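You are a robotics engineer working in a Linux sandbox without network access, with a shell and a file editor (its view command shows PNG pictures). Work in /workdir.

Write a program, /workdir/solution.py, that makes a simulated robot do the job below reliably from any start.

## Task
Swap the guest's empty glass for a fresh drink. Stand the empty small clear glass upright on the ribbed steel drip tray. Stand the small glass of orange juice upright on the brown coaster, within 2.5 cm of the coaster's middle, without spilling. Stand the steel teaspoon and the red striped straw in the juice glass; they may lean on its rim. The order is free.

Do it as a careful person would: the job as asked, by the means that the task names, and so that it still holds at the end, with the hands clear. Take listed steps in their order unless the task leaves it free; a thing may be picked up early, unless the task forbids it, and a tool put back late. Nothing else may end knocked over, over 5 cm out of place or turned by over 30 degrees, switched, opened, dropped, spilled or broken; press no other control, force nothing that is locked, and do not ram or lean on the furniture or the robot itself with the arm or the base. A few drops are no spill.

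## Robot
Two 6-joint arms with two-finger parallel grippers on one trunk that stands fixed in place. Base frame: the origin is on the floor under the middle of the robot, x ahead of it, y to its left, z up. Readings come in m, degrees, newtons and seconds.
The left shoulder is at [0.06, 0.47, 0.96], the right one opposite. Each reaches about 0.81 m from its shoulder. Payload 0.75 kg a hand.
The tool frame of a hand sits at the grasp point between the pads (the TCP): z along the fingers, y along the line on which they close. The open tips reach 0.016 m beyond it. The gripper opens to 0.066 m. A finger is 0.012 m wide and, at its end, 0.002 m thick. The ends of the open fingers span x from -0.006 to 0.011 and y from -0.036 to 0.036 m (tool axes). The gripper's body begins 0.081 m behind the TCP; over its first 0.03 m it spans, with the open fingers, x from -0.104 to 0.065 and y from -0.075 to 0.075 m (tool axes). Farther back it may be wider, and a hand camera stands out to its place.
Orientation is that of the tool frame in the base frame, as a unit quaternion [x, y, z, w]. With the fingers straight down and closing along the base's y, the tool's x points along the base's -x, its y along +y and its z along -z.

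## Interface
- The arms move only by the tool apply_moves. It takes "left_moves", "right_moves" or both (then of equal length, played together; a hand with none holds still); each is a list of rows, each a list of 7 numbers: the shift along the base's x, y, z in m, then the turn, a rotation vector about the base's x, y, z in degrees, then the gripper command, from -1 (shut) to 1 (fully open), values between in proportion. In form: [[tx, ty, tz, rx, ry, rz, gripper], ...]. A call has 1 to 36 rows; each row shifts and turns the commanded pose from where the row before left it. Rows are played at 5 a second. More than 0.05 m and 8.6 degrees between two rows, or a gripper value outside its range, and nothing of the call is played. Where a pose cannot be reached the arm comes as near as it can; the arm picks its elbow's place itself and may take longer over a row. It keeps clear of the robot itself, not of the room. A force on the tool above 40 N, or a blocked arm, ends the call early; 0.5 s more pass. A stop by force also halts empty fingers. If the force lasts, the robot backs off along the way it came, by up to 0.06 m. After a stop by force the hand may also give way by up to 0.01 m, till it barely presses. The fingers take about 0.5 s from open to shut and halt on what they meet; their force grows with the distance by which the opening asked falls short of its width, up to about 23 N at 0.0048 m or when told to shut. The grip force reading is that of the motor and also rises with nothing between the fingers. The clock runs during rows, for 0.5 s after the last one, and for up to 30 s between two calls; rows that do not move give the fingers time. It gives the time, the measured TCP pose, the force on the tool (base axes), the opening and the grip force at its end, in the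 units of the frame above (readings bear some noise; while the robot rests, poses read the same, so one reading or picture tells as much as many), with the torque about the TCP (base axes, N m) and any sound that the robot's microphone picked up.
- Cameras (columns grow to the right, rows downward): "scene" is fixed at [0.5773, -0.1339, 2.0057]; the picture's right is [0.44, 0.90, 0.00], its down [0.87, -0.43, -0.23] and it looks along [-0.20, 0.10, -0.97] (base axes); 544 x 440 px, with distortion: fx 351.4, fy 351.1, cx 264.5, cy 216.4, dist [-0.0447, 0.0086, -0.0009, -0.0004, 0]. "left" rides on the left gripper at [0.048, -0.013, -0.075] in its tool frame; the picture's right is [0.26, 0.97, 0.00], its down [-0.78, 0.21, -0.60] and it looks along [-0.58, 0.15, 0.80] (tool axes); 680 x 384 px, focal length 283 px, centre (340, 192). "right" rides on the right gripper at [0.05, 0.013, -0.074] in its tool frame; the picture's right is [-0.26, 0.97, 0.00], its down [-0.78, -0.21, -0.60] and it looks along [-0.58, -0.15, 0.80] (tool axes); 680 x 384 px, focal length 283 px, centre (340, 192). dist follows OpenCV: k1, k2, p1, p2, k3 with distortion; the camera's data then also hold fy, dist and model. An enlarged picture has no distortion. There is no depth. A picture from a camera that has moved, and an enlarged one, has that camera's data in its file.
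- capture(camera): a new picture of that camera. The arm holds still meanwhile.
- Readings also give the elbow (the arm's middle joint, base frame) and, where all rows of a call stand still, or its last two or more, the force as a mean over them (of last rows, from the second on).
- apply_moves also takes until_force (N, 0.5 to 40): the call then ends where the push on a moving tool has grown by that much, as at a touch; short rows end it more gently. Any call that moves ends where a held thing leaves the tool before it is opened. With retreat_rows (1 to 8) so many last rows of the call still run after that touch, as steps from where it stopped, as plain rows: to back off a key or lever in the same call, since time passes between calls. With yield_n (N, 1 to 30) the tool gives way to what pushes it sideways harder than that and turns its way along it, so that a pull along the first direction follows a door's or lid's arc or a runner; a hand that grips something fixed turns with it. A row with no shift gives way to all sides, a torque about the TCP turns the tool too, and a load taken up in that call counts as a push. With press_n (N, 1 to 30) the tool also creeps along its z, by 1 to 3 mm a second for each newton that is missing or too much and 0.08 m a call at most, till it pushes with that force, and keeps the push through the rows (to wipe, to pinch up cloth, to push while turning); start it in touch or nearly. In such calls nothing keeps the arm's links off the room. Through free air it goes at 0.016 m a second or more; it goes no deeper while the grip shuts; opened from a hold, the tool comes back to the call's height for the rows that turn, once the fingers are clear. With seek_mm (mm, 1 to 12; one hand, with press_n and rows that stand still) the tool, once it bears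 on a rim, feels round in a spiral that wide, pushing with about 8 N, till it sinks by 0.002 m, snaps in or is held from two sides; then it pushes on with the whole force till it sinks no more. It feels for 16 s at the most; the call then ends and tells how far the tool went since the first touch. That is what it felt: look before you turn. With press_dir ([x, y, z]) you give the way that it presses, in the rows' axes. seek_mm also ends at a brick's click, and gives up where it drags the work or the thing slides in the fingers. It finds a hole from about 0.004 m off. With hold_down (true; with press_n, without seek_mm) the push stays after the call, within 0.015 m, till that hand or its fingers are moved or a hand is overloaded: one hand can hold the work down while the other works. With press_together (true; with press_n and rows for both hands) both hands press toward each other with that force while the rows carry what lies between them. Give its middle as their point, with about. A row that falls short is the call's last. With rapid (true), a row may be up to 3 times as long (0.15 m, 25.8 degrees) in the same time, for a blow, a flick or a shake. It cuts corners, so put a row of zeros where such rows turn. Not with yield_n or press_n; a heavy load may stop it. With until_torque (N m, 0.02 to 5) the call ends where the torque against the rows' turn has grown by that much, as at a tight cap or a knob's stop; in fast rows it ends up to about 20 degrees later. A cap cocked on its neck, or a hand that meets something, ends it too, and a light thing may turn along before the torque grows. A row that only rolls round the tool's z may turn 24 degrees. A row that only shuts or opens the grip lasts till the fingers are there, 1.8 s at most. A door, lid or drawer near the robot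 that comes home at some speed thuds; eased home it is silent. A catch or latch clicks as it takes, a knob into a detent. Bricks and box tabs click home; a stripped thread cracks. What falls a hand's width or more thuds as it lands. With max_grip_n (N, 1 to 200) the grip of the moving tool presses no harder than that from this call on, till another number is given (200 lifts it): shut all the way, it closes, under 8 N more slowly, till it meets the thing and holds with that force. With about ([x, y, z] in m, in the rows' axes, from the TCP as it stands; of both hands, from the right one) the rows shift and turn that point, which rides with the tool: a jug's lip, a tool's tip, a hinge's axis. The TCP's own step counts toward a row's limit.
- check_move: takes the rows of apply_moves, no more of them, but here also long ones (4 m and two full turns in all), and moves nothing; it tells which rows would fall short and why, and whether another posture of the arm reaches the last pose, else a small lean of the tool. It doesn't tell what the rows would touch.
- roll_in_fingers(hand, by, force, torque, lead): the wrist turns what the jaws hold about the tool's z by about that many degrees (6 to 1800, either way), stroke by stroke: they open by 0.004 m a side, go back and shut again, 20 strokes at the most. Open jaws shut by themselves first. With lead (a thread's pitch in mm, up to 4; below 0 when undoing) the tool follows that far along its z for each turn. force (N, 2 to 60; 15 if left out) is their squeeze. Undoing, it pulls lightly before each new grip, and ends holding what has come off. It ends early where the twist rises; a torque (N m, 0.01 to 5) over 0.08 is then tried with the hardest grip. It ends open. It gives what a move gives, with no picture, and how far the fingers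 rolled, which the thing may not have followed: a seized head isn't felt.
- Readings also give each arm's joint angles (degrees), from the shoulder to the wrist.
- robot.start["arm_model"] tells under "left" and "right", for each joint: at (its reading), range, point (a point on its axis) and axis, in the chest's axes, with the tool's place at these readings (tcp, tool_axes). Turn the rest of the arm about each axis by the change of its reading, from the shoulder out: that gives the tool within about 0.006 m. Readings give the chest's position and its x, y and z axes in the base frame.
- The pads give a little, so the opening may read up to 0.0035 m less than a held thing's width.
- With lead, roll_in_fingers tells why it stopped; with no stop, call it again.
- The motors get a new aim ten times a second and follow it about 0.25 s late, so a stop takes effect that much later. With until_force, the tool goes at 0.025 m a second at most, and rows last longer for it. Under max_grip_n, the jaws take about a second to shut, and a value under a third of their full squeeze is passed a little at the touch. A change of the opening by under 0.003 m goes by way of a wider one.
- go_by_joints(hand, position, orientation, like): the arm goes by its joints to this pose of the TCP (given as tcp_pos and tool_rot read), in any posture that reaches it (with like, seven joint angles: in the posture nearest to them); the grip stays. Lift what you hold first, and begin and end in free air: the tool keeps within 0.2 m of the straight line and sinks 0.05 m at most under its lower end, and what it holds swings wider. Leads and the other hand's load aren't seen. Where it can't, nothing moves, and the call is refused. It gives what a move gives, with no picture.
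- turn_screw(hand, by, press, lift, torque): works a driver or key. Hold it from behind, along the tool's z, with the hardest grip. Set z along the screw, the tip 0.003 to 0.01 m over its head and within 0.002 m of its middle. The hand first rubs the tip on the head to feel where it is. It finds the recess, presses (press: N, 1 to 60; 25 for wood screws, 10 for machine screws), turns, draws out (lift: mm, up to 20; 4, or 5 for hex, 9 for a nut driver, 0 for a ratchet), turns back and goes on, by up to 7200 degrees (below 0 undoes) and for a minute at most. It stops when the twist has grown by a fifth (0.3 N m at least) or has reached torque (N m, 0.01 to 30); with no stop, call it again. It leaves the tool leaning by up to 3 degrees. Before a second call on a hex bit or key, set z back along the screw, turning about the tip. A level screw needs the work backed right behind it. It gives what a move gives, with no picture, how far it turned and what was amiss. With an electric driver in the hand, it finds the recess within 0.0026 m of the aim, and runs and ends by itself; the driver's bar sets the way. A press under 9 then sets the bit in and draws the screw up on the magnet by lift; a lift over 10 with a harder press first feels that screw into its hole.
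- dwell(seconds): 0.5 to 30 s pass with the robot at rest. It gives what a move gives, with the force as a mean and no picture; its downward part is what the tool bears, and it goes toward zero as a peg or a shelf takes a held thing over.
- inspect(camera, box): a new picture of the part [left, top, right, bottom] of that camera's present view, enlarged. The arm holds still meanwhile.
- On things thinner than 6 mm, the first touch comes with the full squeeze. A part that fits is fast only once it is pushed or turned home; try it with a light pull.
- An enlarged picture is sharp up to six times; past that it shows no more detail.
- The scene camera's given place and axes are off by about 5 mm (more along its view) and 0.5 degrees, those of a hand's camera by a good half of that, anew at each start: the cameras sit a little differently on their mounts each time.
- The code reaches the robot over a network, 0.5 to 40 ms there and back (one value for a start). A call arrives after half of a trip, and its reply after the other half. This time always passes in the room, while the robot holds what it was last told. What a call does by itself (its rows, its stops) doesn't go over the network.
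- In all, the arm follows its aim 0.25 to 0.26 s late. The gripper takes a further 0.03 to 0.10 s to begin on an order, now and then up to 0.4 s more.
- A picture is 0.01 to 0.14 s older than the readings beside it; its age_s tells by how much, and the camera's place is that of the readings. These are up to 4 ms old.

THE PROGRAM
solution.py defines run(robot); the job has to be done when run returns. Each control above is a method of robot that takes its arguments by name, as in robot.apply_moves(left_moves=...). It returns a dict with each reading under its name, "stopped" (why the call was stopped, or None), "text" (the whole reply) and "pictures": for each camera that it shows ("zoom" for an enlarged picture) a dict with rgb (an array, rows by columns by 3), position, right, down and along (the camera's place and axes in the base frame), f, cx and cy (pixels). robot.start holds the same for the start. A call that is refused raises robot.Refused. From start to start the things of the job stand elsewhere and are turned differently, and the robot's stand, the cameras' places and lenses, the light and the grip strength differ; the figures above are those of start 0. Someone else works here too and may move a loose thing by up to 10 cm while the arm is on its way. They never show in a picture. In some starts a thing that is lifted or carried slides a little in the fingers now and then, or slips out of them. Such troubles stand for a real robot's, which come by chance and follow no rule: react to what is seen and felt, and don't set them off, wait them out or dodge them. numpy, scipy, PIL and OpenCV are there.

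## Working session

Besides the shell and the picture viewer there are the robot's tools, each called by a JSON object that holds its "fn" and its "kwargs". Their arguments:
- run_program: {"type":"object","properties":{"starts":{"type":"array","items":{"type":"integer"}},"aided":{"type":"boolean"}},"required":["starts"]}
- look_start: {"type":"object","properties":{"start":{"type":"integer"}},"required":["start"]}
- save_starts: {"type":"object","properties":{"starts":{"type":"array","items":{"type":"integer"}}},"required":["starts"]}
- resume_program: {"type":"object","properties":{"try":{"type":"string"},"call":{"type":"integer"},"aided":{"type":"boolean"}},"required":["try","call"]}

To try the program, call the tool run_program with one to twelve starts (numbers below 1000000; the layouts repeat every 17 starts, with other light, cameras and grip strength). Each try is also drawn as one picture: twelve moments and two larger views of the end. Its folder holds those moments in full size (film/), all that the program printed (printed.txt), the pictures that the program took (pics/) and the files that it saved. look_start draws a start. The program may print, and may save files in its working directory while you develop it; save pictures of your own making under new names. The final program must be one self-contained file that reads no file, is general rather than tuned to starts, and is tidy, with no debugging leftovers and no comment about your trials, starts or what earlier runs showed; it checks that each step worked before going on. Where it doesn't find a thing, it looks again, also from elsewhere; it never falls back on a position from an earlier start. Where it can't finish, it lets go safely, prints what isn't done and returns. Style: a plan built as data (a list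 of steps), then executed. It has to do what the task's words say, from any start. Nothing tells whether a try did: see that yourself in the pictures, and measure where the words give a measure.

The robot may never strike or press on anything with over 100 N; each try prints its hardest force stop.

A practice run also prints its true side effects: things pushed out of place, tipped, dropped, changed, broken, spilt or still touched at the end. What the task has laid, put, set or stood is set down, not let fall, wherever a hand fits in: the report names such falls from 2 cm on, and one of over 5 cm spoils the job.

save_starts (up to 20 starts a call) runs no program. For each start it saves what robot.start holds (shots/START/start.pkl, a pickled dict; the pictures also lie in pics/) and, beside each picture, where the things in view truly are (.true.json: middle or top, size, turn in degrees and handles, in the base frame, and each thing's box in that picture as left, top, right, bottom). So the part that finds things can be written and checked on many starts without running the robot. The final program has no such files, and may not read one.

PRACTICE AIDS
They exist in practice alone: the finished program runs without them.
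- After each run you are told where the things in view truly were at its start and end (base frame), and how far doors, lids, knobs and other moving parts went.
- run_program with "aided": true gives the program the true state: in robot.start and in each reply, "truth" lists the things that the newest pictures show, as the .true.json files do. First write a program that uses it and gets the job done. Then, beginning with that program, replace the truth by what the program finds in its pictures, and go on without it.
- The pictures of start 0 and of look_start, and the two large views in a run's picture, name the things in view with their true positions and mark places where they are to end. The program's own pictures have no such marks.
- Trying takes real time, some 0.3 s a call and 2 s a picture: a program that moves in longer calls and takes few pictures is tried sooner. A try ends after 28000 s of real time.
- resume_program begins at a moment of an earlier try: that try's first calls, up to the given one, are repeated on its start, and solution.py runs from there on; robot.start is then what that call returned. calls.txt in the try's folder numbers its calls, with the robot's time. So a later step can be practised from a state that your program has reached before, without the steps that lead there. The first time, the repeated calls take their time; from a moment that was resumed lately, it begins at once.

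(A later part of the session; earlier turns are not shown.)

```bash
cd /workdir && ls -la . src dev runs && cat src/a_base.py
```

```text
.:
total 80
drwxr-xr-x  8 agent agent  4096 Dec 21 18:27 .
drwxr-xr-x 22 root  root   4096 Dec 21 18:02 ..
drwxr-xr-x  2 agent agent  4096 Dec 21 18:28 dev
-rw-r--r--  1 agent agent   635 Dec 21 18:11 kin0.py
-rw-r--r--  1 agent agent   713 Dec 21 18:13 mont.py
drwxr-xr-x  2 agent agent  4096 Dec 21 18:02 pics
drwxr-xr-x 20 agent agent  4096 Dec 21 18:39 runs
drwxr-xr-x 19 agent agent  4096 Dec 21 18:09 shots
-rw-r--r--  1 agent agent 34560 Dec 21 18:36 solution.py
drwxr-xr-x  2 agent agent  4096 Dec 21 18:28 src
drwxr-xr-x  3 agent agent  4096 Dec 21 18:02 start0
-rw-r--r--  1 agent agent   516 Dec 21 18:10 truths.py

dev:
total 44
drwxr-xr-x 2 agent agent 4096 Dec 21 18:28 .
drwxr-xr-x 8 agent agent 4096 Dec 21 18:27 ..
-rw-r--r-- 1 agent agent 1547 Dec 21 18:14 e1.py
-rw-r--r-- 1 agent agent 1535 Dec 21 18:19 e2.py
-rw-r--r-- 1 agent agent 1786 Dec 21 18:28 harness.py
-rw-r--r-- 1 agent agent  686 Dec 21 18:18 jerr.py
-rw-r--r-- 1 agent agent 1308 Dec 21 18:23 jfit.py
-rw-r--r-- 1 agent agent 3660 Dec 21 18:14 lib0.py
-rw-r--r-- 1 agent agent 1474 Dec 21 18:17 ov.py
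-rw-r--r-- 1 agent agent 1606 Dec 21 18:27 plantest.py
-rw-r--r-- 1 agent agent 2946 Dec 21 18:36 truth_eyes.py

runs:
total 80
drwxr-xr-x 20 agent agent 4096 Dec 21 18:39 .
drwxr-xr-x  8 agent agent 4096 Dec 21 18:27 ..
drwxr-xr-x  4 agent agent 4096 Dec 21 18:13 002_start15
drwxr-xr-x  4 agent agent 4096 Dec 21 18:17 003_start15
drwxr-xr-x  4 agent agent 4096 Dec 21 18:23 004_start15
drwxr-xr-x  4 agent agent 4096 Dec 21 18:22 004_start3
drwxr-xr-x  4 agent agent 4096 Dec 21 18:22 004_start40
drwxr-xr-x  4 agent agent 4096 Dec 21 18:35 005_start15
drwxr-xr-x  4 agent agent 4096 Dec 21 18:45 006_start17
drwxr-xr-x  4 agent agent 4096 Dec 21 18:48 006_start18
drwxr-xr-x  4 agent agent 4096 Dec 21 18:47 006_start19
drwxr-xr-x  4 agent agent 4096 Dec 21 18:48 006_start20
drwxr-xr-x  4 agent agent 4096 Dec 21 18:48 006_start21
drwxr-xr-x  4 agent agent 4096 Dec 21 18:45 006_start22
drwxr-xr-x  4 agent agent 4096 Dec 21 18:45 006_start23
drwxr-xr-x  4 agent agent 4096 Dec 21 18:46 006_start24
drwxr-xr-x  4 agent agent 4096 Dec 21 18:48 006_start25
drwxr-xr-x  4 agent agent 4096 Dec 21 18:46 006_start26
drwxr-xr-x  4 agent agent 4096 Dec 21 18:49 006_start27
drwxr-xr-x  4 agent agent 4096 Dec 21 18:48 006_start28

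src:
total 44
drwxr-xr-x 2 agent agent  4096 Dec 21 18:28 .
drwxr-xr-x 8 agent agent  4096 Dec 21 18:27 ..
-rw-r--r-- 1 agent agent 12795 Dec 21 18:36 a_base.py
-rw-r--r-- 1 agent agent  9221 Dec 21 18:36 c_plan.py
-rw-r--r-- 1 agent agent  7812 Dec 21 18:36 d_job.py
"""Swap a guest's empty glass for a glass of juice with a teaspoon and a straw in it.

The scene camera finds the things; the hand camera lines the fingers up with them.
The glasses are wider than the gripper opens, so they are pinched by the rim and
carried just above the counter. Spoon and straw are picked up near their upper end
and set into the glass already leaning. Every step is checked and, if need be, redone.
"""
from dataclasses import dataclass, field, replace
from itertools import product

import cv2
import numpy as np
from scipy.optimize import least_squares
from scipy.spatial.transform import Rotation

rad = np.radians
UP = np.array([0.0, 0.0, 1.0])

# The counter and the things on it (m).
COUNTER = 0.900
GLASS_HEIGHT, GLASS_FLOOR = 0.085, 0.008
RIM_RADIUS, FOOT_RADIUS, WALL_SLOPE = 0.038, 0.028, rad(7)
JUICE_LEVEL, JUICE_RADIUS = 0.045, 0.031
COASTER_RADIUS, COASTER_HEIGHT = 0.050, 0.006
TRAY_SIZE, TRAY_HEIGHT = (0.160, 0.190), 0.011
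LENGTH = {"spoon": 0.140, "straw": 0.197}
AXIS_HEIGHT = {"spoon": 0.006, "straw": 0.003}

# The arms: shoulder to elbow, elbow to wrist, wrist to TCP (m).
UPPER_ARM, FOREARM, HAND = np.array([0.0595, 0.0, 0.3]), 0.3, 0.2
WRIST_REACH = 0.590
JOINT_LOW = rad([-110, -60, 0, -120, 20, -168])
JOINT_HIGH = rad([110, 66, 150, 120, 120, 168])
JOINT_LAG = rad([0.15, 0.92, 0.45, 0.10, 0.20, 0.05])
FULL_OPENING, FINGERTIP = 0.066, 0.016


class Trouble(Exception):
    """An attempt at a step has failed."""


# ---------------------------------------------------------------- geometry

def turn(vector):
    return Rotation.from_rotvec(vector).as_matrix()


def turn_vector(matrix):
    return Rotation.from_matrix(matrix).as_rotvec()


def about_y(angle):
    c, s = np.cos(angle), np.sin(angle)
    return np.array([[c, 0.0, s], [0.0, 1.0, 0.0], [-s, 0.0, c]])


def about_z(angle):
    c, s = np.cos(angle), np.sin(angle)
    return np.array([[c, -s, 0.0], [s, c, 0.0], [0.0, 0.0, 1.0]])


def heading(angle):
    return np.array([np.cos(angle), np.sin(angle), 0.0])


def angle_of(vector):
    return float(np.arctan2(vector[1], vector[0]))


def wrap(angle):
    return (angle + np.pi) % (2 * np.pi) - np.pi


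def apart(a, b):
    """The level distance between two points."""
    return float(np.hypot(a[0] - b[0], a[1] - b[1]))


def at_height(point, z):
    return np.array([point[0], point[1], z])


def circle(centre, radius, count):
    angles = np.arange(count) * 2 * np.pi / count
    return centre + radius * np.c_[np.cos(angles), np.sin(angles), np.zeros(count)]


def eased(count):
    """Fractions of a way that start and end slowly."""
    t = np.arange(1, count + 1) / count
    return 0.5 * t + 0.25 * (1 - np.cos(np.pi * t))


@dataclass
class Pose:
    pos: np.ndarray
    rot: np.ndarray

    def shifted(self, shift):
        return Pose(self.pos + shift, self.rot)

    def backed(self, distance):
        return self.shifted(-distance * self.rot[:, 2])

    def turned(self, rotation, pivot):
        return Pose(pivot + rotation @ (self.pos - pivot), rotation @ self.rot)

    def to_base(self, points):
        return points @ self.rot.T + self.pos

    def to_tool(self, points):
        return (points - self.pos) @ self.rot

    def towards(self, other, t):
        step = turn(t * turn_vector(other.rot @ self.rot.T))
        return Pose(self.pos + t * (other.pos - self.pos), step @ self.rot)


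@dataclass
class Thing:
    """pos is the middle of its underside. yaw points to a rod's foot (the spoon's bowl)."""
    name: str
    pos: np.ndarray
    yaw: float = 0.0
    score: float = 0.0
    standing: np.ndarray = None

    def points(self):
        """Points on its outside, for keeping clear of it."""
        if self.standing is not None:
            return np.linspace(*self.standing, 20)
        along, across = heading(self.yaw), heading(self.yaw + np.pi / 2)
        if self.name == "straw":
            return self.pos + 0.006 * UP + np.outer(np.linspace(-0.5, 0.5, 25), along * LENGTH["straw"])
        if self.name == "spoon":
            handle = self.pos + np.outer(np.linspace(-0.5, 0.5, 18), along * LENGTH["spoon"])
            return np.vstack([handle, circle(self.pos + 0.047 * along, 0.015, 10)]) + 0.012 * UP
        if self.name == "coaster":
            return np.vstack([circle(self.pos + COASTER_HEIGHT * UP, COASTER_RADIUS * k, 24) for k in (0.5, 1)])
        if self.name == "tray":
            grid = np.array(list(product(np.linspace(-0.5, 0.5, 11), repeat=2))) * TRAY_SIZE
            return self.pos + TRAY_HEIGHT * UP + grid @ np.array([along, across])
        return np.vstack([circle(self.pos + k * GLASS_HEIGHT * UP, FOOT_RADIUS + k * (RIM_RADIUS - FOOT_RADIUS), 20)
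                          for k in np.linspace(0, 1, 6)])


def hand_boxes(opening):
    """The hand as boxes in the tool frame: their low corners and their high corners."""
    boxes = [((-0.104, -0.035, -0.150), (0.0, 0.035, -0.081)),
             ((-0.035, -0.078, -0.125), (0.035, 0.078, -0.075)),
             ((0.0, -0.030, -0.125), (0.070, 0.030, -0.070)),
             ((-0.040, -0.040, -0.240), (0.040, 0.040, -0.125))]
    stations = [0.0, 0.008, 0.018, 0.030, 0.045, 0.092]
    for near, far in zip(stations, stations[1:]):
        wide, outer = min(0.006 + 0.33 * far, 0.032), opening / 2 + 0.002 + 0.42 * far
        for low, high in ((opening / 2, outer), (-outer, -opening / 2)):
            boxes.append(((-wide, low, FINGERTIP - far), (wide, high, FINGERTIP - near)))
    return np.array(boxes).transpose(1, 0, 2)


def clearance(pose, boxes, points):
    """The least distance from the hand at this pose to any of the points."""
    local = pose.to_tool(points)
    local = local[np.linalg.norm(local + 0.1 * UP, axis=1) < 0.25][:, None]
    if not len(local):
        return 0.1
    outside = np.maximum(np.maximum(boxes[0] - local, local - boxes[1]), 0)
    return min(0.1, float(np.sqrt((outside ** 2).sum(axis=2).min())))


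def lowest(pose, boxes):
    """The height of the boxes' lowest corner."""
    return float(pose.pos[2] + np.minimum(boxes[0] * pose.rot[2], boxes[1] * pose.rot[2]).sum(axis=1).min())


def gap(a, b):
    return float(np.sqrt(((a[:, None] - b) ** 2).sum(axis=2).min())) if len(a) and len(b) else 1.0


# ---------------------------------------------------------------- the arms

class Arm:
    """One arm: its kinematics, and moves that make up for its joints' lag and sag."""

    def __init__(self, robot, side):
        self.robot, self.side = robot, side
        self.shoulder = np.array(robot.start["chest position"]) + robot.start["arm_model"][side]["point"][1]
        self.read(robot.start)
        self.command = self.pose
        self.aim = self.joints
        self.trend = np.zeros(6)
        self.trim_pos, self.trim_rot = np.zeros(3), np.zeros(3)
        self.opening = FULL_OPENING
        self.parked = False

    def read(self, reply):
        self.pose = Pose(np.array(reply[self.side + "_tcp_pos"]),
                         Rotation.from_quat(reply[self.side + "_tool_rot"]).as_matrix())
        self.joints = self.inverse(self.pose)
        self.width = reply[self.side + "_gripper_width"]

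    def bearing(self, point):
        return angle_of(point - self.shoulder)

    def forward(self, q):
        upper = about_z(q[0]) @ about_y(q[1])
        fore = upper @ about_y(q[2])
        rot = fore @ about_z(q[3]) @ about_y(q[4]) @ about_z(q[5])
        return Pose(self.shoulder + upper @ UPPER_ARM + FOREARM * fore[:, 2] + HAND * rot[:, 2], rot)

    def wrist(self, pose):
        return pose.pos - HAND * pose.rot[:, 2] - self.shoulder

    def inverse(self, pose):
        w, upper, offset = self.wrist(pose), np.linalg.norm(UPPER_ARM), np.arctan2(UPPER_ARM[0], UPPER_ARM[2])
        bend = np.arccos(np.clip((w @ w - upper ** 2 - FOREARM ** 2) / (2 * upper * FOREARM), -1, 1))
        lean = (np.arctan2(np.hypot(w[0], w[1]), w[2])
                - np.arctan2(FOREARM * np.sin(bend), upper + FOREARM * np.cos(bend)))
        m = (about_z(angle_of(w)) @ about_y(lean + bend)).T @ pose.rot
        return np.array([angle_of(w), lean - offset, bend + offset, np.arctan2(m[1, 2], m[0, 2]),
                         np.arccos(np.clip(m[2, 2], -1, 1)), np.arctan2(m[2, 1], -m[2, 0])])

    def strain(self, *poses):
        """How near the poses come to the arm's limits: 0 is easy, infinity out of reach."""
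        worst = 0.0
        for pose in poses:
            spare = WRIST_REACH - np.linalg.norm(self.wrist(pose))
            if spare < 0:
                return np.inf
            q = self.inverse(pose)
            room = np.minimum(q - JOINT_LOW, JOINT_HIGH - q).min()
            if room < 0:
                return np.inf
            worst = max(worst, max(0, 1 - spare / 0.03) ** 2 + max(0, 1 - room / rad(20)) ** 2 + 0.3 * q[3] ** 2)
        return worst

    def raised(self, pose, rise):
        """The pose so much higher, drawn in as far as the arm's length demands."""
        w = self.wrist(pose) + rise * UP
        out, most = np.hypot(w[0], w[1]), np.sqrt(max((WRIST_REACH - 0.005) ** 2 - w[2] ** 2, 0.01))
        return pose.shifted(rise * UP + min(0.0, most - out) * heading(angle_of(w)))

    def follow(self, path, opening=None, rest=0, free=True, **options):
        """Go through joint positions. In free air, what is missed at the end trims later commands."""
        if opening is not None:
            self.opening = opening
        if free and len(path):
            self.aim = self.joints
        commands = [self.command]
        for q in path:
            self.trend = np.clip(self.trend + (q - self.aim) / rad(0.12), -1, 1)
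            self.aim = q
            ahead = self.forward(q + JOINT_LAG * self.trend)
            ahead, last = Pose(ahead.pos + self.trim_pos, turn(self.trim_rot) @ ahead.rot), commands[-1]
            parts = int(max(np.linalg.norm(ahead.pos - last.pos) / 0.048,
                            np.linalg.norm(turn_vector(ahead.rot @ last.rot.T)) / rad(8.4))) + 1
            commands += [last.towards(ahead, (k + 1) / parts) for k in range(parts)]
        commands += [commands[-1]] * rest
        grip = float(np.clip(2 * self.opening / FULL_OPENING - 1, -1, 1))
        rows = [[*map(float, b.pos - a.pos), *map(float, np.degrees(turn_vector(b.rot @ a.rot.T))), grip]
                for a, b in zip(commands, commands[1:])]
        self.parked = False
        for first in range(0, len(rows), 36):
            reply = self.robot.apply_moves(**{self.side + "_moves": rows[first:first + 36]}, **options)
            self.read(reply)
            self.command = commands[min(first + 36, len(rows))]
            if reply["stopped"]:
                self.command, self.aim, self.trend = self.pose, self.joints, np.zeros(6)
                self.trim_pos, self.trim_rot = np.zeros(3), np.zeros(3)
                raise Trouble(f"the {self.side} arm stopped: {reply['stopped']}")
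        if free and len(path):
            wanted = self.forward(self.aim)
            self.trim_pos = np.clip(self.trim_pos + 0.7 * (wanted.pos - self.pose.pos), -0.03, 0.03)
            self.trim_rot = np.clip(self.trim_rot + 0.7 * turn_vector(wanted.rot @ self.pose.rot.T), -0.08, 0.08)

    def line_path(self, start, end, speed=0.12):
        turning = np.linalg.norm(turn_vector(end.rot @ start.rot.T))
        count = int(max(np.linalg.norm(end.pos - start.pos) / (0.2 * speed), turning / rad(40 * speed))) + 1
        return [self.inverse(start.towards(end, t)) for t in eased(count)]

    def swing_path(self, start, end, speed=0.2):
        a, b = self.inverse(start), self.inverse(end)
        count = int(np.linalg.norm((b - a) * [2, 2, 1.4, 1, 1, 1]) / rad(40 * speed)) + 1
        return [a + t * (b - a) for t in eased(count)]

    def line(self, pose, speed=0.12, **options):
        self.follow(self.line_path(self.forward(self.aim), pose, speed), **options)

    def settle(self, tolerance=0.002):
        """Take up what is still missing to the pose last asked for."""
        for _ in range(3):
            if np.linalg.norm(self.forward(self.aim).pos - self.pose.pos) > tolerance:
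                self.follow([self.aim], rest=1)

    def grip(self, opening, **options):
        self.follow([], opening=opening, rest=2, **options)

    def touch_down(self, pose, above, below):
        """Sink from above the pose in small steps, till the hand stays behind its aim."""
        self.line(pose.shifted(above * UP), speed=0.06)
        self.settle()
        missed = self.pose.pos[2] - self.forward(self.aim).pos[2]
        for height in np.arange(above - 0.004, -below, -0.004):
            self.follow([self.inverse(pose.shifted(height * UP))], free=False)
            if self.pose.pos[2] - (pose.pos[2] + height) - missed > 0.0045:
                return True
        return False
```

```bash
cd /workdir && cat src/c_plan.py src/d_job.py dev/truth_eyes.py dev/harness.py
```

```text
# ---------------------------------------------------------------- planning

BITE = 0.009
GLASS_OPENING, ROD_OPENING = 0.046, 0.030
CARRY_HEIGHT = 0.030
GRIP_FROM_FOOT = {"spoon": 0.116, "straw": 0.160}
LEAN = rad(27)


def rim_pose(foot, facing, side, tilt):
    """The pinch on a glass's rim, to the left (side 1) or right (-1) of the way the hand faces."""
    rot = about_z(facing) @ turn([-side * WALL_SLOPE, 0, 0]) @ about_y(np.pi - tilt)
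    rim = foot + GLASS_HEIGHT * UP + side * (RIM_RADIUS - 0.001) * heading(facing + np.pi / 2)
    return Pose(rim, rot).backed(-BITE)


def over_glass(grasp):
    return grasp.backed(BITE + FINGERTIP - 0.028 / grasp.rot[2, 2])


def crowding(poses, boxes, points, least=0.008, ample=0.035):
    """A cost for coming near the points; infinite where the hand would not pass."""
    room = min(clearance(pose, boxes, points) for pose in poses)
    return np.inf if room < least else 3 * max(0.0, 1 - room / ample) ** 2


@dataclass
class GlassMove:
    cost: float
    arm: Arm
    side: int
    tilt: float
    facing_from: float
    facing_to: float


def plan_glass_move(arms, start, goal, obstacles):
    """The easiest pinch that takes a glass from start to goal, or None."""
    boxes, moves = hand_boxes(GLASS_OPENING), []
    for arm, side, tilt in product(arms, (1, -1), rad([10, 20, 28, 36, 44, 52])):
        ends = []
        for foot in (start, goal):
            options = []
            for swivel in rad([0, 20, -20, 45, -45, 70, -70]):
                facing = arm.bearing(foot) + swivel
                grasp = rim_pose(foot, facing, side, tilt)
                poses = grasp, grasp.shifted(CARRY_HEIGHT * UP), over_glass(grasp)
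                cost = arm.strain(*poses) + 0.5 * abs(swivel)
                if np.isfinite(cost):
                    options.append((cost + crowding(poses, boxes, obstacles), facing))
            ends.append(min(options, default=(np.inf, 0.0)))
        moves.append(GlassMove(ends[0][0] + ends[1][0] + 3 * tilt ** 2, arm, side, tilt, ends[0][1], ends[1][1]))
    best = min(moves, key=lambda move: move.cost)
    return best if np.isfinite(best.cost) else None


def carry_poses(grasp, start, goal, swivel, obstacles):
    """Poses that take a held glass low over the counter, round what stands in its way."""
    tall = obstacles[obstacles[:, 2] > COUNTER + 0.02]
    sideways = heading(angle_of(goal - start) + np.pi / 2)
    boxes, routes = hand_boxes(0.0), []
    for bulge, hop in [(b, 0) for b in (0, 0.03, -0.03, 0.06, -0.06, 0.1, -0.1, 0.14, -0.14)] + [(0, 0.09)]:
        if bulge * sideways[0] < -0.035:
            continue
        poses, room = [], 0.1
        for t in eased(int((apart(start, goal) + abs(bulge) + 2 * hop + 0.1 * abs(swivel)) / 0.016) + 2):
            foot = at_height(start + t * (goal - start), COUNTER + CARRY_HEIGHT)
            foot += np.sin(np.pi * t) * bulge * sideways + min(1, 3 * np.sin(np.pi * t)) * hop * UP
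            poses.append(grasp.turned(about_z(t * swivel), start).shifted(foot - start))
            room = min(room, clearance(poses[-1], boxes, tall), gap(Thing("glass", foot).points(), tall))
        routes.append((30 * max(0, 0.03 - room) + abs(bulge) + 5 * hop, poses))
    return min(routes, key=lambda route: route[0])[1]


@dataclass
class RodGrip:
    """How a lying rod is taken: the fingers point towards its foot by pitch, and lean sideways by roll."""
    arm: Arm
    name: str
    reverse: bool
    flip: bool
    pitch: float
    roll: float
    from_foot: float

    def ends(self, rod):
        """The rod's foot and top."""
        half = heading(rod.yaw + np.pi * self.reverse) * LENGTH[self.name] / 2
        middle = rod.pos + AXIS_HEIGHT[self.name] * UP
        return np.array([middle + half, middle - half])

    def pose(self, rod):
        """The hand with its fingertips on the counter, either side of the rod."""
        foot, top = self.ends(rod)
        rot = (about_z(angle_of(foot - top)) @ turn([self.roll, 0, 0])
               @ about_y(np.pi - self.pitch) @ about_z(np.pi * self.flip))
        pose = Pose(foot + (top - foot) * self.from_foot / LENGTH[self.name], rot).backed(FINGERTIP - 0.003)
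        tip = FINGERTIP * rot[2, 2] - 0.006 * abs(rot[2, 0]) - 0.004 * abs(rot[2, 1])
        return Pose(at_height(pose.pos, COUNTER - tip), rot)

    def cost(self, rod, obstacles):
        grasp = self.pose(rod)
        poses = grasp, over_rod(grasp)
        cost = self.arm.strain(*poses) + 25 * self.roll ** 2 + 1.5 * self.pitch ** 2 + 0.3 * self.flip
        if np.isfinite(cost):
            cost += crowding(poses, hand_boxes(ROD_OPENING), obstacles, least=0.002, ample=0.015)
            cost += crowding(poses[1:], hand_boxes(FULL_OPENING), obstacles)
        return cost


def over_rod(grasp):
    return grasp.backed(0.035).shifted(0.008 * UP)


def rod_grips(arms, rod, obstacles, places):
    """For each way in which the rod can lie in a hand, the cheapest grip and its cost."""
    found = []
    for arm, reverse, flip, pitch, from_foot in product(
            arms, (False, True) if rod.name == "straw" else (False,), (False, True),
            rad([-35, -25, -15, 0, 10, 20, 30]), places):
        grips = [RodGrip(arm, rod.name, reverse, flip, pitch, roll, from_foot)
                 for roll in rad([0, 7, -7, 14, -14, 21, -21])]
        cost, grip = min(((grip.cost(rod, obstacles), grip) for grip in grips), key=lambda pair: pair[0])
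        if np.isfinite(cost):
            found.append((cost, grip))
    return sorted(found, key=lambda pair: pair[0])


def leaning_poses(held, glass, towards, spin):
    """The hand with the held rod's foot over the glass, and with it on the glass's floor."""
    down = -np.cos(LEAN) * UP - np.sin(LEAN) * heading(towards)
    own = (held[0] - held[1]) / np.linalg.norm(held[0] - held[1])
    axis = np.cross(own, down)
    rot = turn(spin * down) @ turn(axis / np.linalg.norm(axis) * np.arccos(np.clip(own @ down, -1, 1)))
    feet = (glass.pos + (GLASS_HEIGHT + 0.022) * UP,
            glass.pos + (GLASS_FLOOR + 0.005) * UP - 0.013 * heading(towards))
    return [Pose(foot - rot @ held[0], rot) for foot in feet]


def plan_insertion(arm, held, glass, obstacles, neighbour):
    """The cost and the two poses of the best way to set the held rod into the glass.

    neighbour is the direction in which another rod leans there already, or None.
    """
    options = []
    for towards, spin in product(rad(np.arange(0, 360, 20)), rad(np.arange(0, 360, 15))):
        poses = leaning_poses(held, glass, towards, spin)
        cost = arm.strain(*poses) + 1.5 * (1 + poses[0].rot[2, 2]) ** 2
        if neighbour is not None:
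            cost += 1.5 * (abs(wrap(towards - neighbour)) - rad(70)) ** 2
        if np.isfinite(cost):
            options.append((cost, poses))
    boxes, best = hand_boxes(0.024), (np.inf, None)
    for cost, poses in sorted(options, key=lambda option: option[0]):
        if cost >= best[0]:
            break
        if lowest(poses[1], boxes) > COUNTER + 0.025:
            cost += crowding(poses + [poses[1].backed(0.03)], boxes, obstacles, ample=0.022)
            if cost < best[0]:
                best = cost, poses
    return best


def plan_rod(arms, rod, glass, obstacles, neighbour):
    """The cost and the grip with which the rod goes into the glass most easily."""
    best = np.inf, None
    for cost, grip in rod_grips(arms, rod, obstacles, [GRIP_FROM_FOOT[rod.name]]):
        if cost < best[0] and grip.pitch >= 0 and apart(grip.arm.shoulder, glass.pos) < 0.8:
            held = grip.pose(rod).to_tool(grip.ends(rod))
            cost += plan_insertion(grip.arm, held, glass, obstacles, neighbour)[0]
            if cost < best[0]:
                best = cost, grip
    return best


def plan_relay(arms, rod, glass, obstacles, neighbour, spots):
    """A grip, and a place to lay the rod from where it is easily taken to the glass."""
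    firsts = rod_grips(arms, rod, obstacles, [k * LENGTH[rod.name] for k in (0.5, 0.75)])
    seconds = []
    for arm, flip, pitch in product(arms, (False, True), rad([10, 20, 30])):
        grip = RodGrip(arm, rod.name, False, flip, pitch, 0.0, GRIP_FROM_FOOT[rod.name])
        held = grip.pose(rod).to_tool(grip.ends(rod))
        seconds.append((min(plan_insertion(arm, held, glass, obstacles, neighbour)[0], 8.0), grip))
    seconds = sorted(seconds, key=lambda pair: pair[0])
    seconds = seconds[:3] + [pair for pair in seconds if pair[1].arm is not seconds[0][1].arm][:1]
    places = []
    for spot in spots:
        cost = min(later + grip.cost(spot, obstacles) for later, grip in seconds)
        if np.isfinite(cost):
            cost += 3 * max(0.0, 1 - gap(spot.points(), obstacles) / 0.06) + 2 * apart(spot.pos, rod.pos)
            places.append((cost, spot))
    best = np.inf, None, None
    for cost, spot in sorted(places, key=lambda pair: pair[0]):
        for first, grip in firsts[:16]:
            if cost + first < best[0]:
                laid = replace(spot, yaw=spot.yaw + np.pi * grip.reverse)
                total = cost + first + 0.5 * grip.cost(laid, obstacles)
                if total < best[0]:
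                    best = total, grip, laid
    return best
# ---------------------------------------------------------------- the job

class Job:
    def __init__(self, robot):
        self.robot = robot
        self.arms = [Arm(robot, "left"), Arm(robot, "right")]
        self.eyes = Eyes(robot, self.arms)
        self.things = {}
        self.offset = {arm: np.zeros(3) for arm in self.arms}
        self.leans = {}

    def obstacles(self, *but):
        points = [thing.points() for name, thing in self.things.items() if name not in but]
        return np.vstack(points + [np.array([[5.0, 0.0, 1.0]])])

    def travel(self, arm, goal, load=(), speed=0.3, **options):
        """Rise, swing over everything on the counter and come down to the goal."""
        start, boxes = arm.forward(arm.aim), hand_boxes(arm.opening)
        obstacles, routes = self.obstacles(), []
        load = np.reshape(load, (-1, 3))

        def bottom(pose):
            return min([lowest(pose, boxes), *pose.to_base(load)[:, 2]])

        for height in COUNTER + GLASS_HEIGHT + np.array([0.022, 0.05, 0.08, 0.12, 0.16]):
            high = [arm.raised(pose, max(0.0, height - bottom(pose))) for pose in (start, goal)]
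            swing = arm.swing_path(*high, speed)
            room = min(min(clearance(pose, boxes, obstacles), gap(pose.to_base(load), obstacles),
                           bottom(pose) - COUNTER - GLASS_HEIGHT) for pose in map(arm.forward, swing))
            routes.append((room, arm.line_path(start, high[0], 0.5 * speed) + swing
                           + arm.line_path(high[1], goal, 0.4 * speed)))
            if room > 0.02:
                break
        arm.follow(max(routes, key=lambda route: route[0])[1], **options)

    def park(self, arm):
        """Take the arm back beside its shoulder, out of the scene camera's way."""
        if not arm.parked:
            outwards = np.sign(arm.shoulder[1]) * rad(40)
            pose = Pose(arm.shoulder + 0.27 * heading(outwards) + 0.16 * UP, about_z(outwards) @ about_y(np.pi))
            self.travel(arm, pose, speed=0.45)
            arm.parked = True

    def line_up(self, arm, thing, hover):
        """Hover over the thing and see it with the hand camera. Gives it as this arm reckons places."""
        seen = replace(thing, pos=thing.pos + self.offset[arm])
        self.travel(arm, hover(seen), opening=FULL_OPENING)
        for _ in range(3):
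            expected, seen = seen, self.eyes.from_hand(arm, seen)
            if seen is None:
                raise Trouble(f"the {thing.name} is not under the hand")
            if np.linalg.norm(seen.pos - expected.pos) < 0.006:
                break
            arm.line(hover(seen), speed=0.08)
        if apart(seen.pos, thing.pos) < 0.03:
            self.offset[arm] = seen.pos - thing.pos
        return seen

    def move_glass(self, name, place):
        glass = self.things[name]
        goal = self.things[place].pos + UP * (TRAY_HEIGHT if place == "tray" else COASTER_HEIGHT)
        move = plan_glass_move(self.arms, glass.pos, goal, self.obstacles(name))
        if move is None:
            raise Trouble(f"no arm can take the {name} to the {place}")
        arm = move.arm
        note(f"glass {name} {arm.side} side {move.side} tilt {np.degrees(move.tilt):.0f}")

        def pinch(thing):
            return rim_pose(thing.pos, move.facing_from, move.side, move.tilt)

        seen = self.line_up(arm, glass, lambda thing: over_glass(pinch(thing)))
        grasp = pinch(seen)
        arm.line(over_glass(grasp), speed=0.06, opening=GLASS_OPENING, rest=1)
        arm.line(grasp, speed=0.06)
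        arm.settle()
        note("before shut", arm, name)
        arm.grip(0.0)
        note("shut", arm, name)
        goal = goal + self.offset[arm]
        swivel = wrap(move.facing_to - move.facing_from)
        route = carry_poses(grasp, seen.pos, goal, swivel, self.obstacles(name))
        arm.line(route[0], speed=0.04)
        note("lifted", arm, name)
        arm.follow([arm.inverse(pose) for pose in route])
        note("carried", arm, name)
        final = grasp.turned(about_z(swivel), seen.pos).shifted(goal - seen.pos)
        touched = arm.touch_down(final, above=0.008, below=0.016)
        note(f"down {touched}", arm, name)
        arm.grip(0.04)
        note("open", arm, name)
        arm.line(over_glass(final), speed=0.06, free=False)
        self.things[name] = replace(glass, pos=goal - self.offset[arm])
        self.park(arm)

    def take_rod(self, grip):
        """Pick the rod up. Gives its two ends in the tool frame."""
        arm, rod = grip.arm, self.things[grip.name]
        note(f"rod {grip.name} {arm.side} flip {grip.flip} pitch {np.degrees(grip.pitch):.0f} roll {np.degrees(grip.roll):.0f}")
        seen = self.line_up(arm, rod, lambda thing: over_rod(grip.pose(thing)))
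        grasp = grip.pose(seen)
        arm.line(grasp.shifted(0.025 * UP), speed=0.08, opening=ROD_OPENING)
        touched = arm.touch_down(grasp, above=0.006, below=0.02)
        note(f"touched {touched} nominal z {grasp.pos[2]:.4f}", arm, grip.name)
        arm.grip(0.0)
        note("shut", arm, grip.name)
        held = at_height(arm.pose.pos, grasp.pos[2])
        held = Pose(held, arm.pose.rot).to_tool(grip.ends(seen)) * [1, 0, 1]
        arm.line(grasp.shifted(0.03 * UP), speed=0.05, free=False)
        note("lifted", arm, grip.name, held)
        if arm.width < 0.0015:
            raise Trouble(f"the fingers missed the {grip.name}")
        del self.things[grip.name]
        return held

    def lay_rod(self, grip, held, spot):
        arm = grip.arm
        pose = grip.pose(replace(spot, pos=spot.pos + self.offset[arm] * [1, 1, 0]))
        self.travel(arm, pose.shifted(0.03 * UP), np.linspace(*held, 12))
        arm.touch_down(pose, above=0.006, below=0.012)
        arm.grip(ROD_OPENING)
        note("laid", arm, grip.name)
        arm.line(over_rod(pose), speed=0.08, free=False)
        self.things[grip.name] = spot
        self.park(arm)

    def stand_rod(self, name, place):
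        rod, glass, obstacles = self.things[name], self.things[place], self.obstacles(name)
        neighbour = next((towards for other, towards in self.leans.items() if other != name), None)
        cost, grip = plan_rod(self.arms, rod, glass, obstacles, neighbour)
        if cost > 3:
            spots = self.eyes.free_spots(name, obstacles)
            relayed, first, spot = plan_relay(self.arms, rod, glass, obstacles, neighbour, spots)
            note(f"direct {cost:.1f} relayed {relayed:.1f} {spot}")
            if relayed + 1 < cost:
                self.lay_rod(first, self.take_rod(first), spot)
                return
        if grip is None:
            raise Trouble(f"no arm can take the {name} to the {place}")
        arm, held = grip.arm, self.take_rod(grip)
        glass = replace(glass, pos=glass.pos + self.offset[arm])
        poses = plan_insertion(arm, held, glass, obstacles, neighbour)[1]
        if poses is None:
            raise Trouble(f"the {name} cannot be turned into the {place}")
        entry, final = poses
        self.travel(arm, entry, np.linspace(*held, 12), speed=0.2)
        arm.settle()
        note("entry", arm, name, held)
        self.eyes.peek(arm, glass)
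        arm.line(final.shifted(0.012 * UP), speed=0.05)
        arm.line(final, speed=0.03, free=False)
        note("final", arm, name, held)
        arm.grip(0.024)
        note("released", arm, name)
        arm.line(final.backed(0.035), speed=0.05)
        foot, top = final.to_base(held) - self.offset[arm]
        self.leans[name] = angle_of(top - foot)
        top = foot + LENGTH[name] * (np.cos(rad(35)) * UP + np.sin(rad(35)) * heading(self.leans[name]))
        self.things[name] = Thing(name, foot, standing=np.array([foot, top]))
        self.park(arm)
        note("parked", arm, name)
class Eyes:
    def __init__(s,robot,arms): s.robot=robot; s.sc=robot.start['pictures']['scene']
    def zoom(s,p,half):
        sc=s.sc; d=np.array(p)-sc['position']; z=d@sc['along']
        u,v=sc['cx']+sc['f']*(d@sc['right'])/z, sc['cy']+sc['f']*(d@sc['down'])/z; h=half*sc['f']/z; w=h*544/440
        u=np.clip(u,w,544-w); v=np.clip(v,h,440-h)
        return s.robot.inspect(camera='scene',box=[int(u-w),int(v-h),int(u+w),int(v+h)])
    def all(s):
        return {n:Thing(n,at_height(t['centre'],t['foot_top_z'][0]),rad(t['yaw'])) for n,t in _truth(s.robot.last).items()}
    def from_hand(s,arm,thing):
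        pic=s.robot.capture(camera=arm.side)['pictures'][arm.side]
        c=thing.pos+(.06*UP if thing.name in('empty','juice') else 0); d=c-pic['position']; z=d@pic['along']
        u,v=pic['cx']+pic['f']*(d@pic['right'])/z, pic['cy']+pic['f']*(d@pic['down'])/z; h=125; w=h*680/384
        u=np.clip(u,w,680-w); v=np.clip(v,h,384-h)
        s.robot.inspect(camera=arm.side,box=[int(u-w),int(v-h),int(u+w),int(v+h)])
        t=s.all().get(thing.name)
        if t is None: return thing
        if apart(t.pos,thing.pos)>.03: note('MOVED',arm,thing.name); return None
        return t
    def peek(s,arm,glass): s.zoom(glass.pos+.08*UP,.12)
    def free_spots(s,name,obstacles):
        o=[]
        for x,y,yaw in product(np.arange(.48,.62,.035),np.arange(-.35,.2,.035),rad(np.arange(-90,91,22.5))):
            t=Thing(name,np.array([x,y,COUNTER]),yaw); p=t.points()
            if p[:,0].min()>.43 and gap(p,obstacles)>.025: o.append(t)
        return o
def run(robot):
    job=Job(robot); job.things=job.eyes.all()
    for a in job.arms: job.park(a)
    robot.capture(camera='scene')
    for y in (-.4,-.15,.1,.35): job.eyes.zoom([.53,y,.9],.21)
    job.things=job.eyes.all(); first=dict(job.things)
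    for n in ('spoon','empty'): job.eyes.zoom(job.things[n].pos,.11)
    for f,n,p in((job.move_glass,'empty','tray'),(job.move_glass,'juice','coaster'),(job.stand_rod,'spoon','juice'),(job.stand_rod,'straw','juice')):
        for k in range(5):
            try: f(n,p)
            except Trouble as e:
                note(f'TROUBLE {e}',None,n)
                for a in job.arms:
                    if not a.parked: a.grip(.04); job.park(a)
            job.eyes.zoom(job.things[p].pos,.11)
            if k or n in('empty','juice'): robot.capture(camera='scene')
            for m,t in job.eyes.all().items():
                if t.pos[2]<.93 and (m in('spoon','straw') and _truth(robot.last)[m]['foot_top_z'][1]>.96): continue
                if m!=n and m in job.things and apart(t.pos,job.things[m].pos)>.015: note('OTHER MOVED '+m,None,m)
                job.things[m]=t
            note('after',None,n)
            if n in('spoon','straw'):
                if job.things[n].standing is not None: break
                job.eyes.zoom(job.things[n].pos,.21)
            elif apart(job.things[n].pos,job.things[p].pos)<.02: break
import pickle as _pickle
_NM={'steel drip tray':'tray','coaster':'coaster','teaspoon':'spoon','paper straw':'straw'}
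class _Rec:
    def __init__(s,robot): s.r=robot; s.start=robot.start; s.log=[('start',{},robot.start)]; s.Refused=robot.Refused; s.last=robot.start
    def __getattr__(s,n):
        def f(**k):
            r=getattr(s.r,n)(**k); s.log.append((n,k,r)); s.last=r
            if 'time' in r: s.t=r['time']; s.reading=r
            return r
        return f
    t=0; reading=None
_REC=[None]
def _truth(r,prev={}):
    o={}; gl=[]
    for t in r.get('truth',[]):
        if 'centre' in t:
            if t['name']=='small glass': gl.append(t)
            elif t['name'] in _NM: o[_NM[t['name']]]=t
    if len(gl)==2: o['empty'],o['juice']=gl
    return o
def note(text,arm=None,name=None,held=None):
    R=_REC[0]; s=f'[{len(R.log)-1} {R.t:.0f}s] {text}'
    if arm is not None:
        s+=f' tcp {arm.pose.pos.round(3).tolist()} miss {((arm.pose.pos-arm.forward(arm.aim).pos)*1e3).round().astype(int).tolist()} w {arm.width*1e3:.1f}'
    t=_truth(R.last).get(name)
    if t:
        s+=f' | true {t["centre"]} yaw {t["yaw"]} tilt {t["tilt"]} z {t["foot_top_z"]}'
    if held is not None:
        e=arm.pose.to_base(held); d=e[0]-e[1]
        s+=f' | mine {e.mean(0).round(3).tolist()} yaw {np.degrees(angle_of(d)):.0f} el {np.degrees(np.arcsin(-d[2]/np.linalg.norm(d))):.0f} footz {e[0][2]:.3f}'
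    R.log.append(('note',{'text':text},{})) if False else None
    print(s)
_run=run
def run(robot):
    _REC[0]=_Rec(robot)
    try: _run(_REC[0])
    finally:
        for n,k,r in _REC[0].log:
            for p in r.get('pictures',{}).values():
                p['png']=cv2.imencode('.png',p['rgb'])[1]; p['rgb']=None
        _pickle.dump(_REC[0].log,open('log.pkl','wb'))
```

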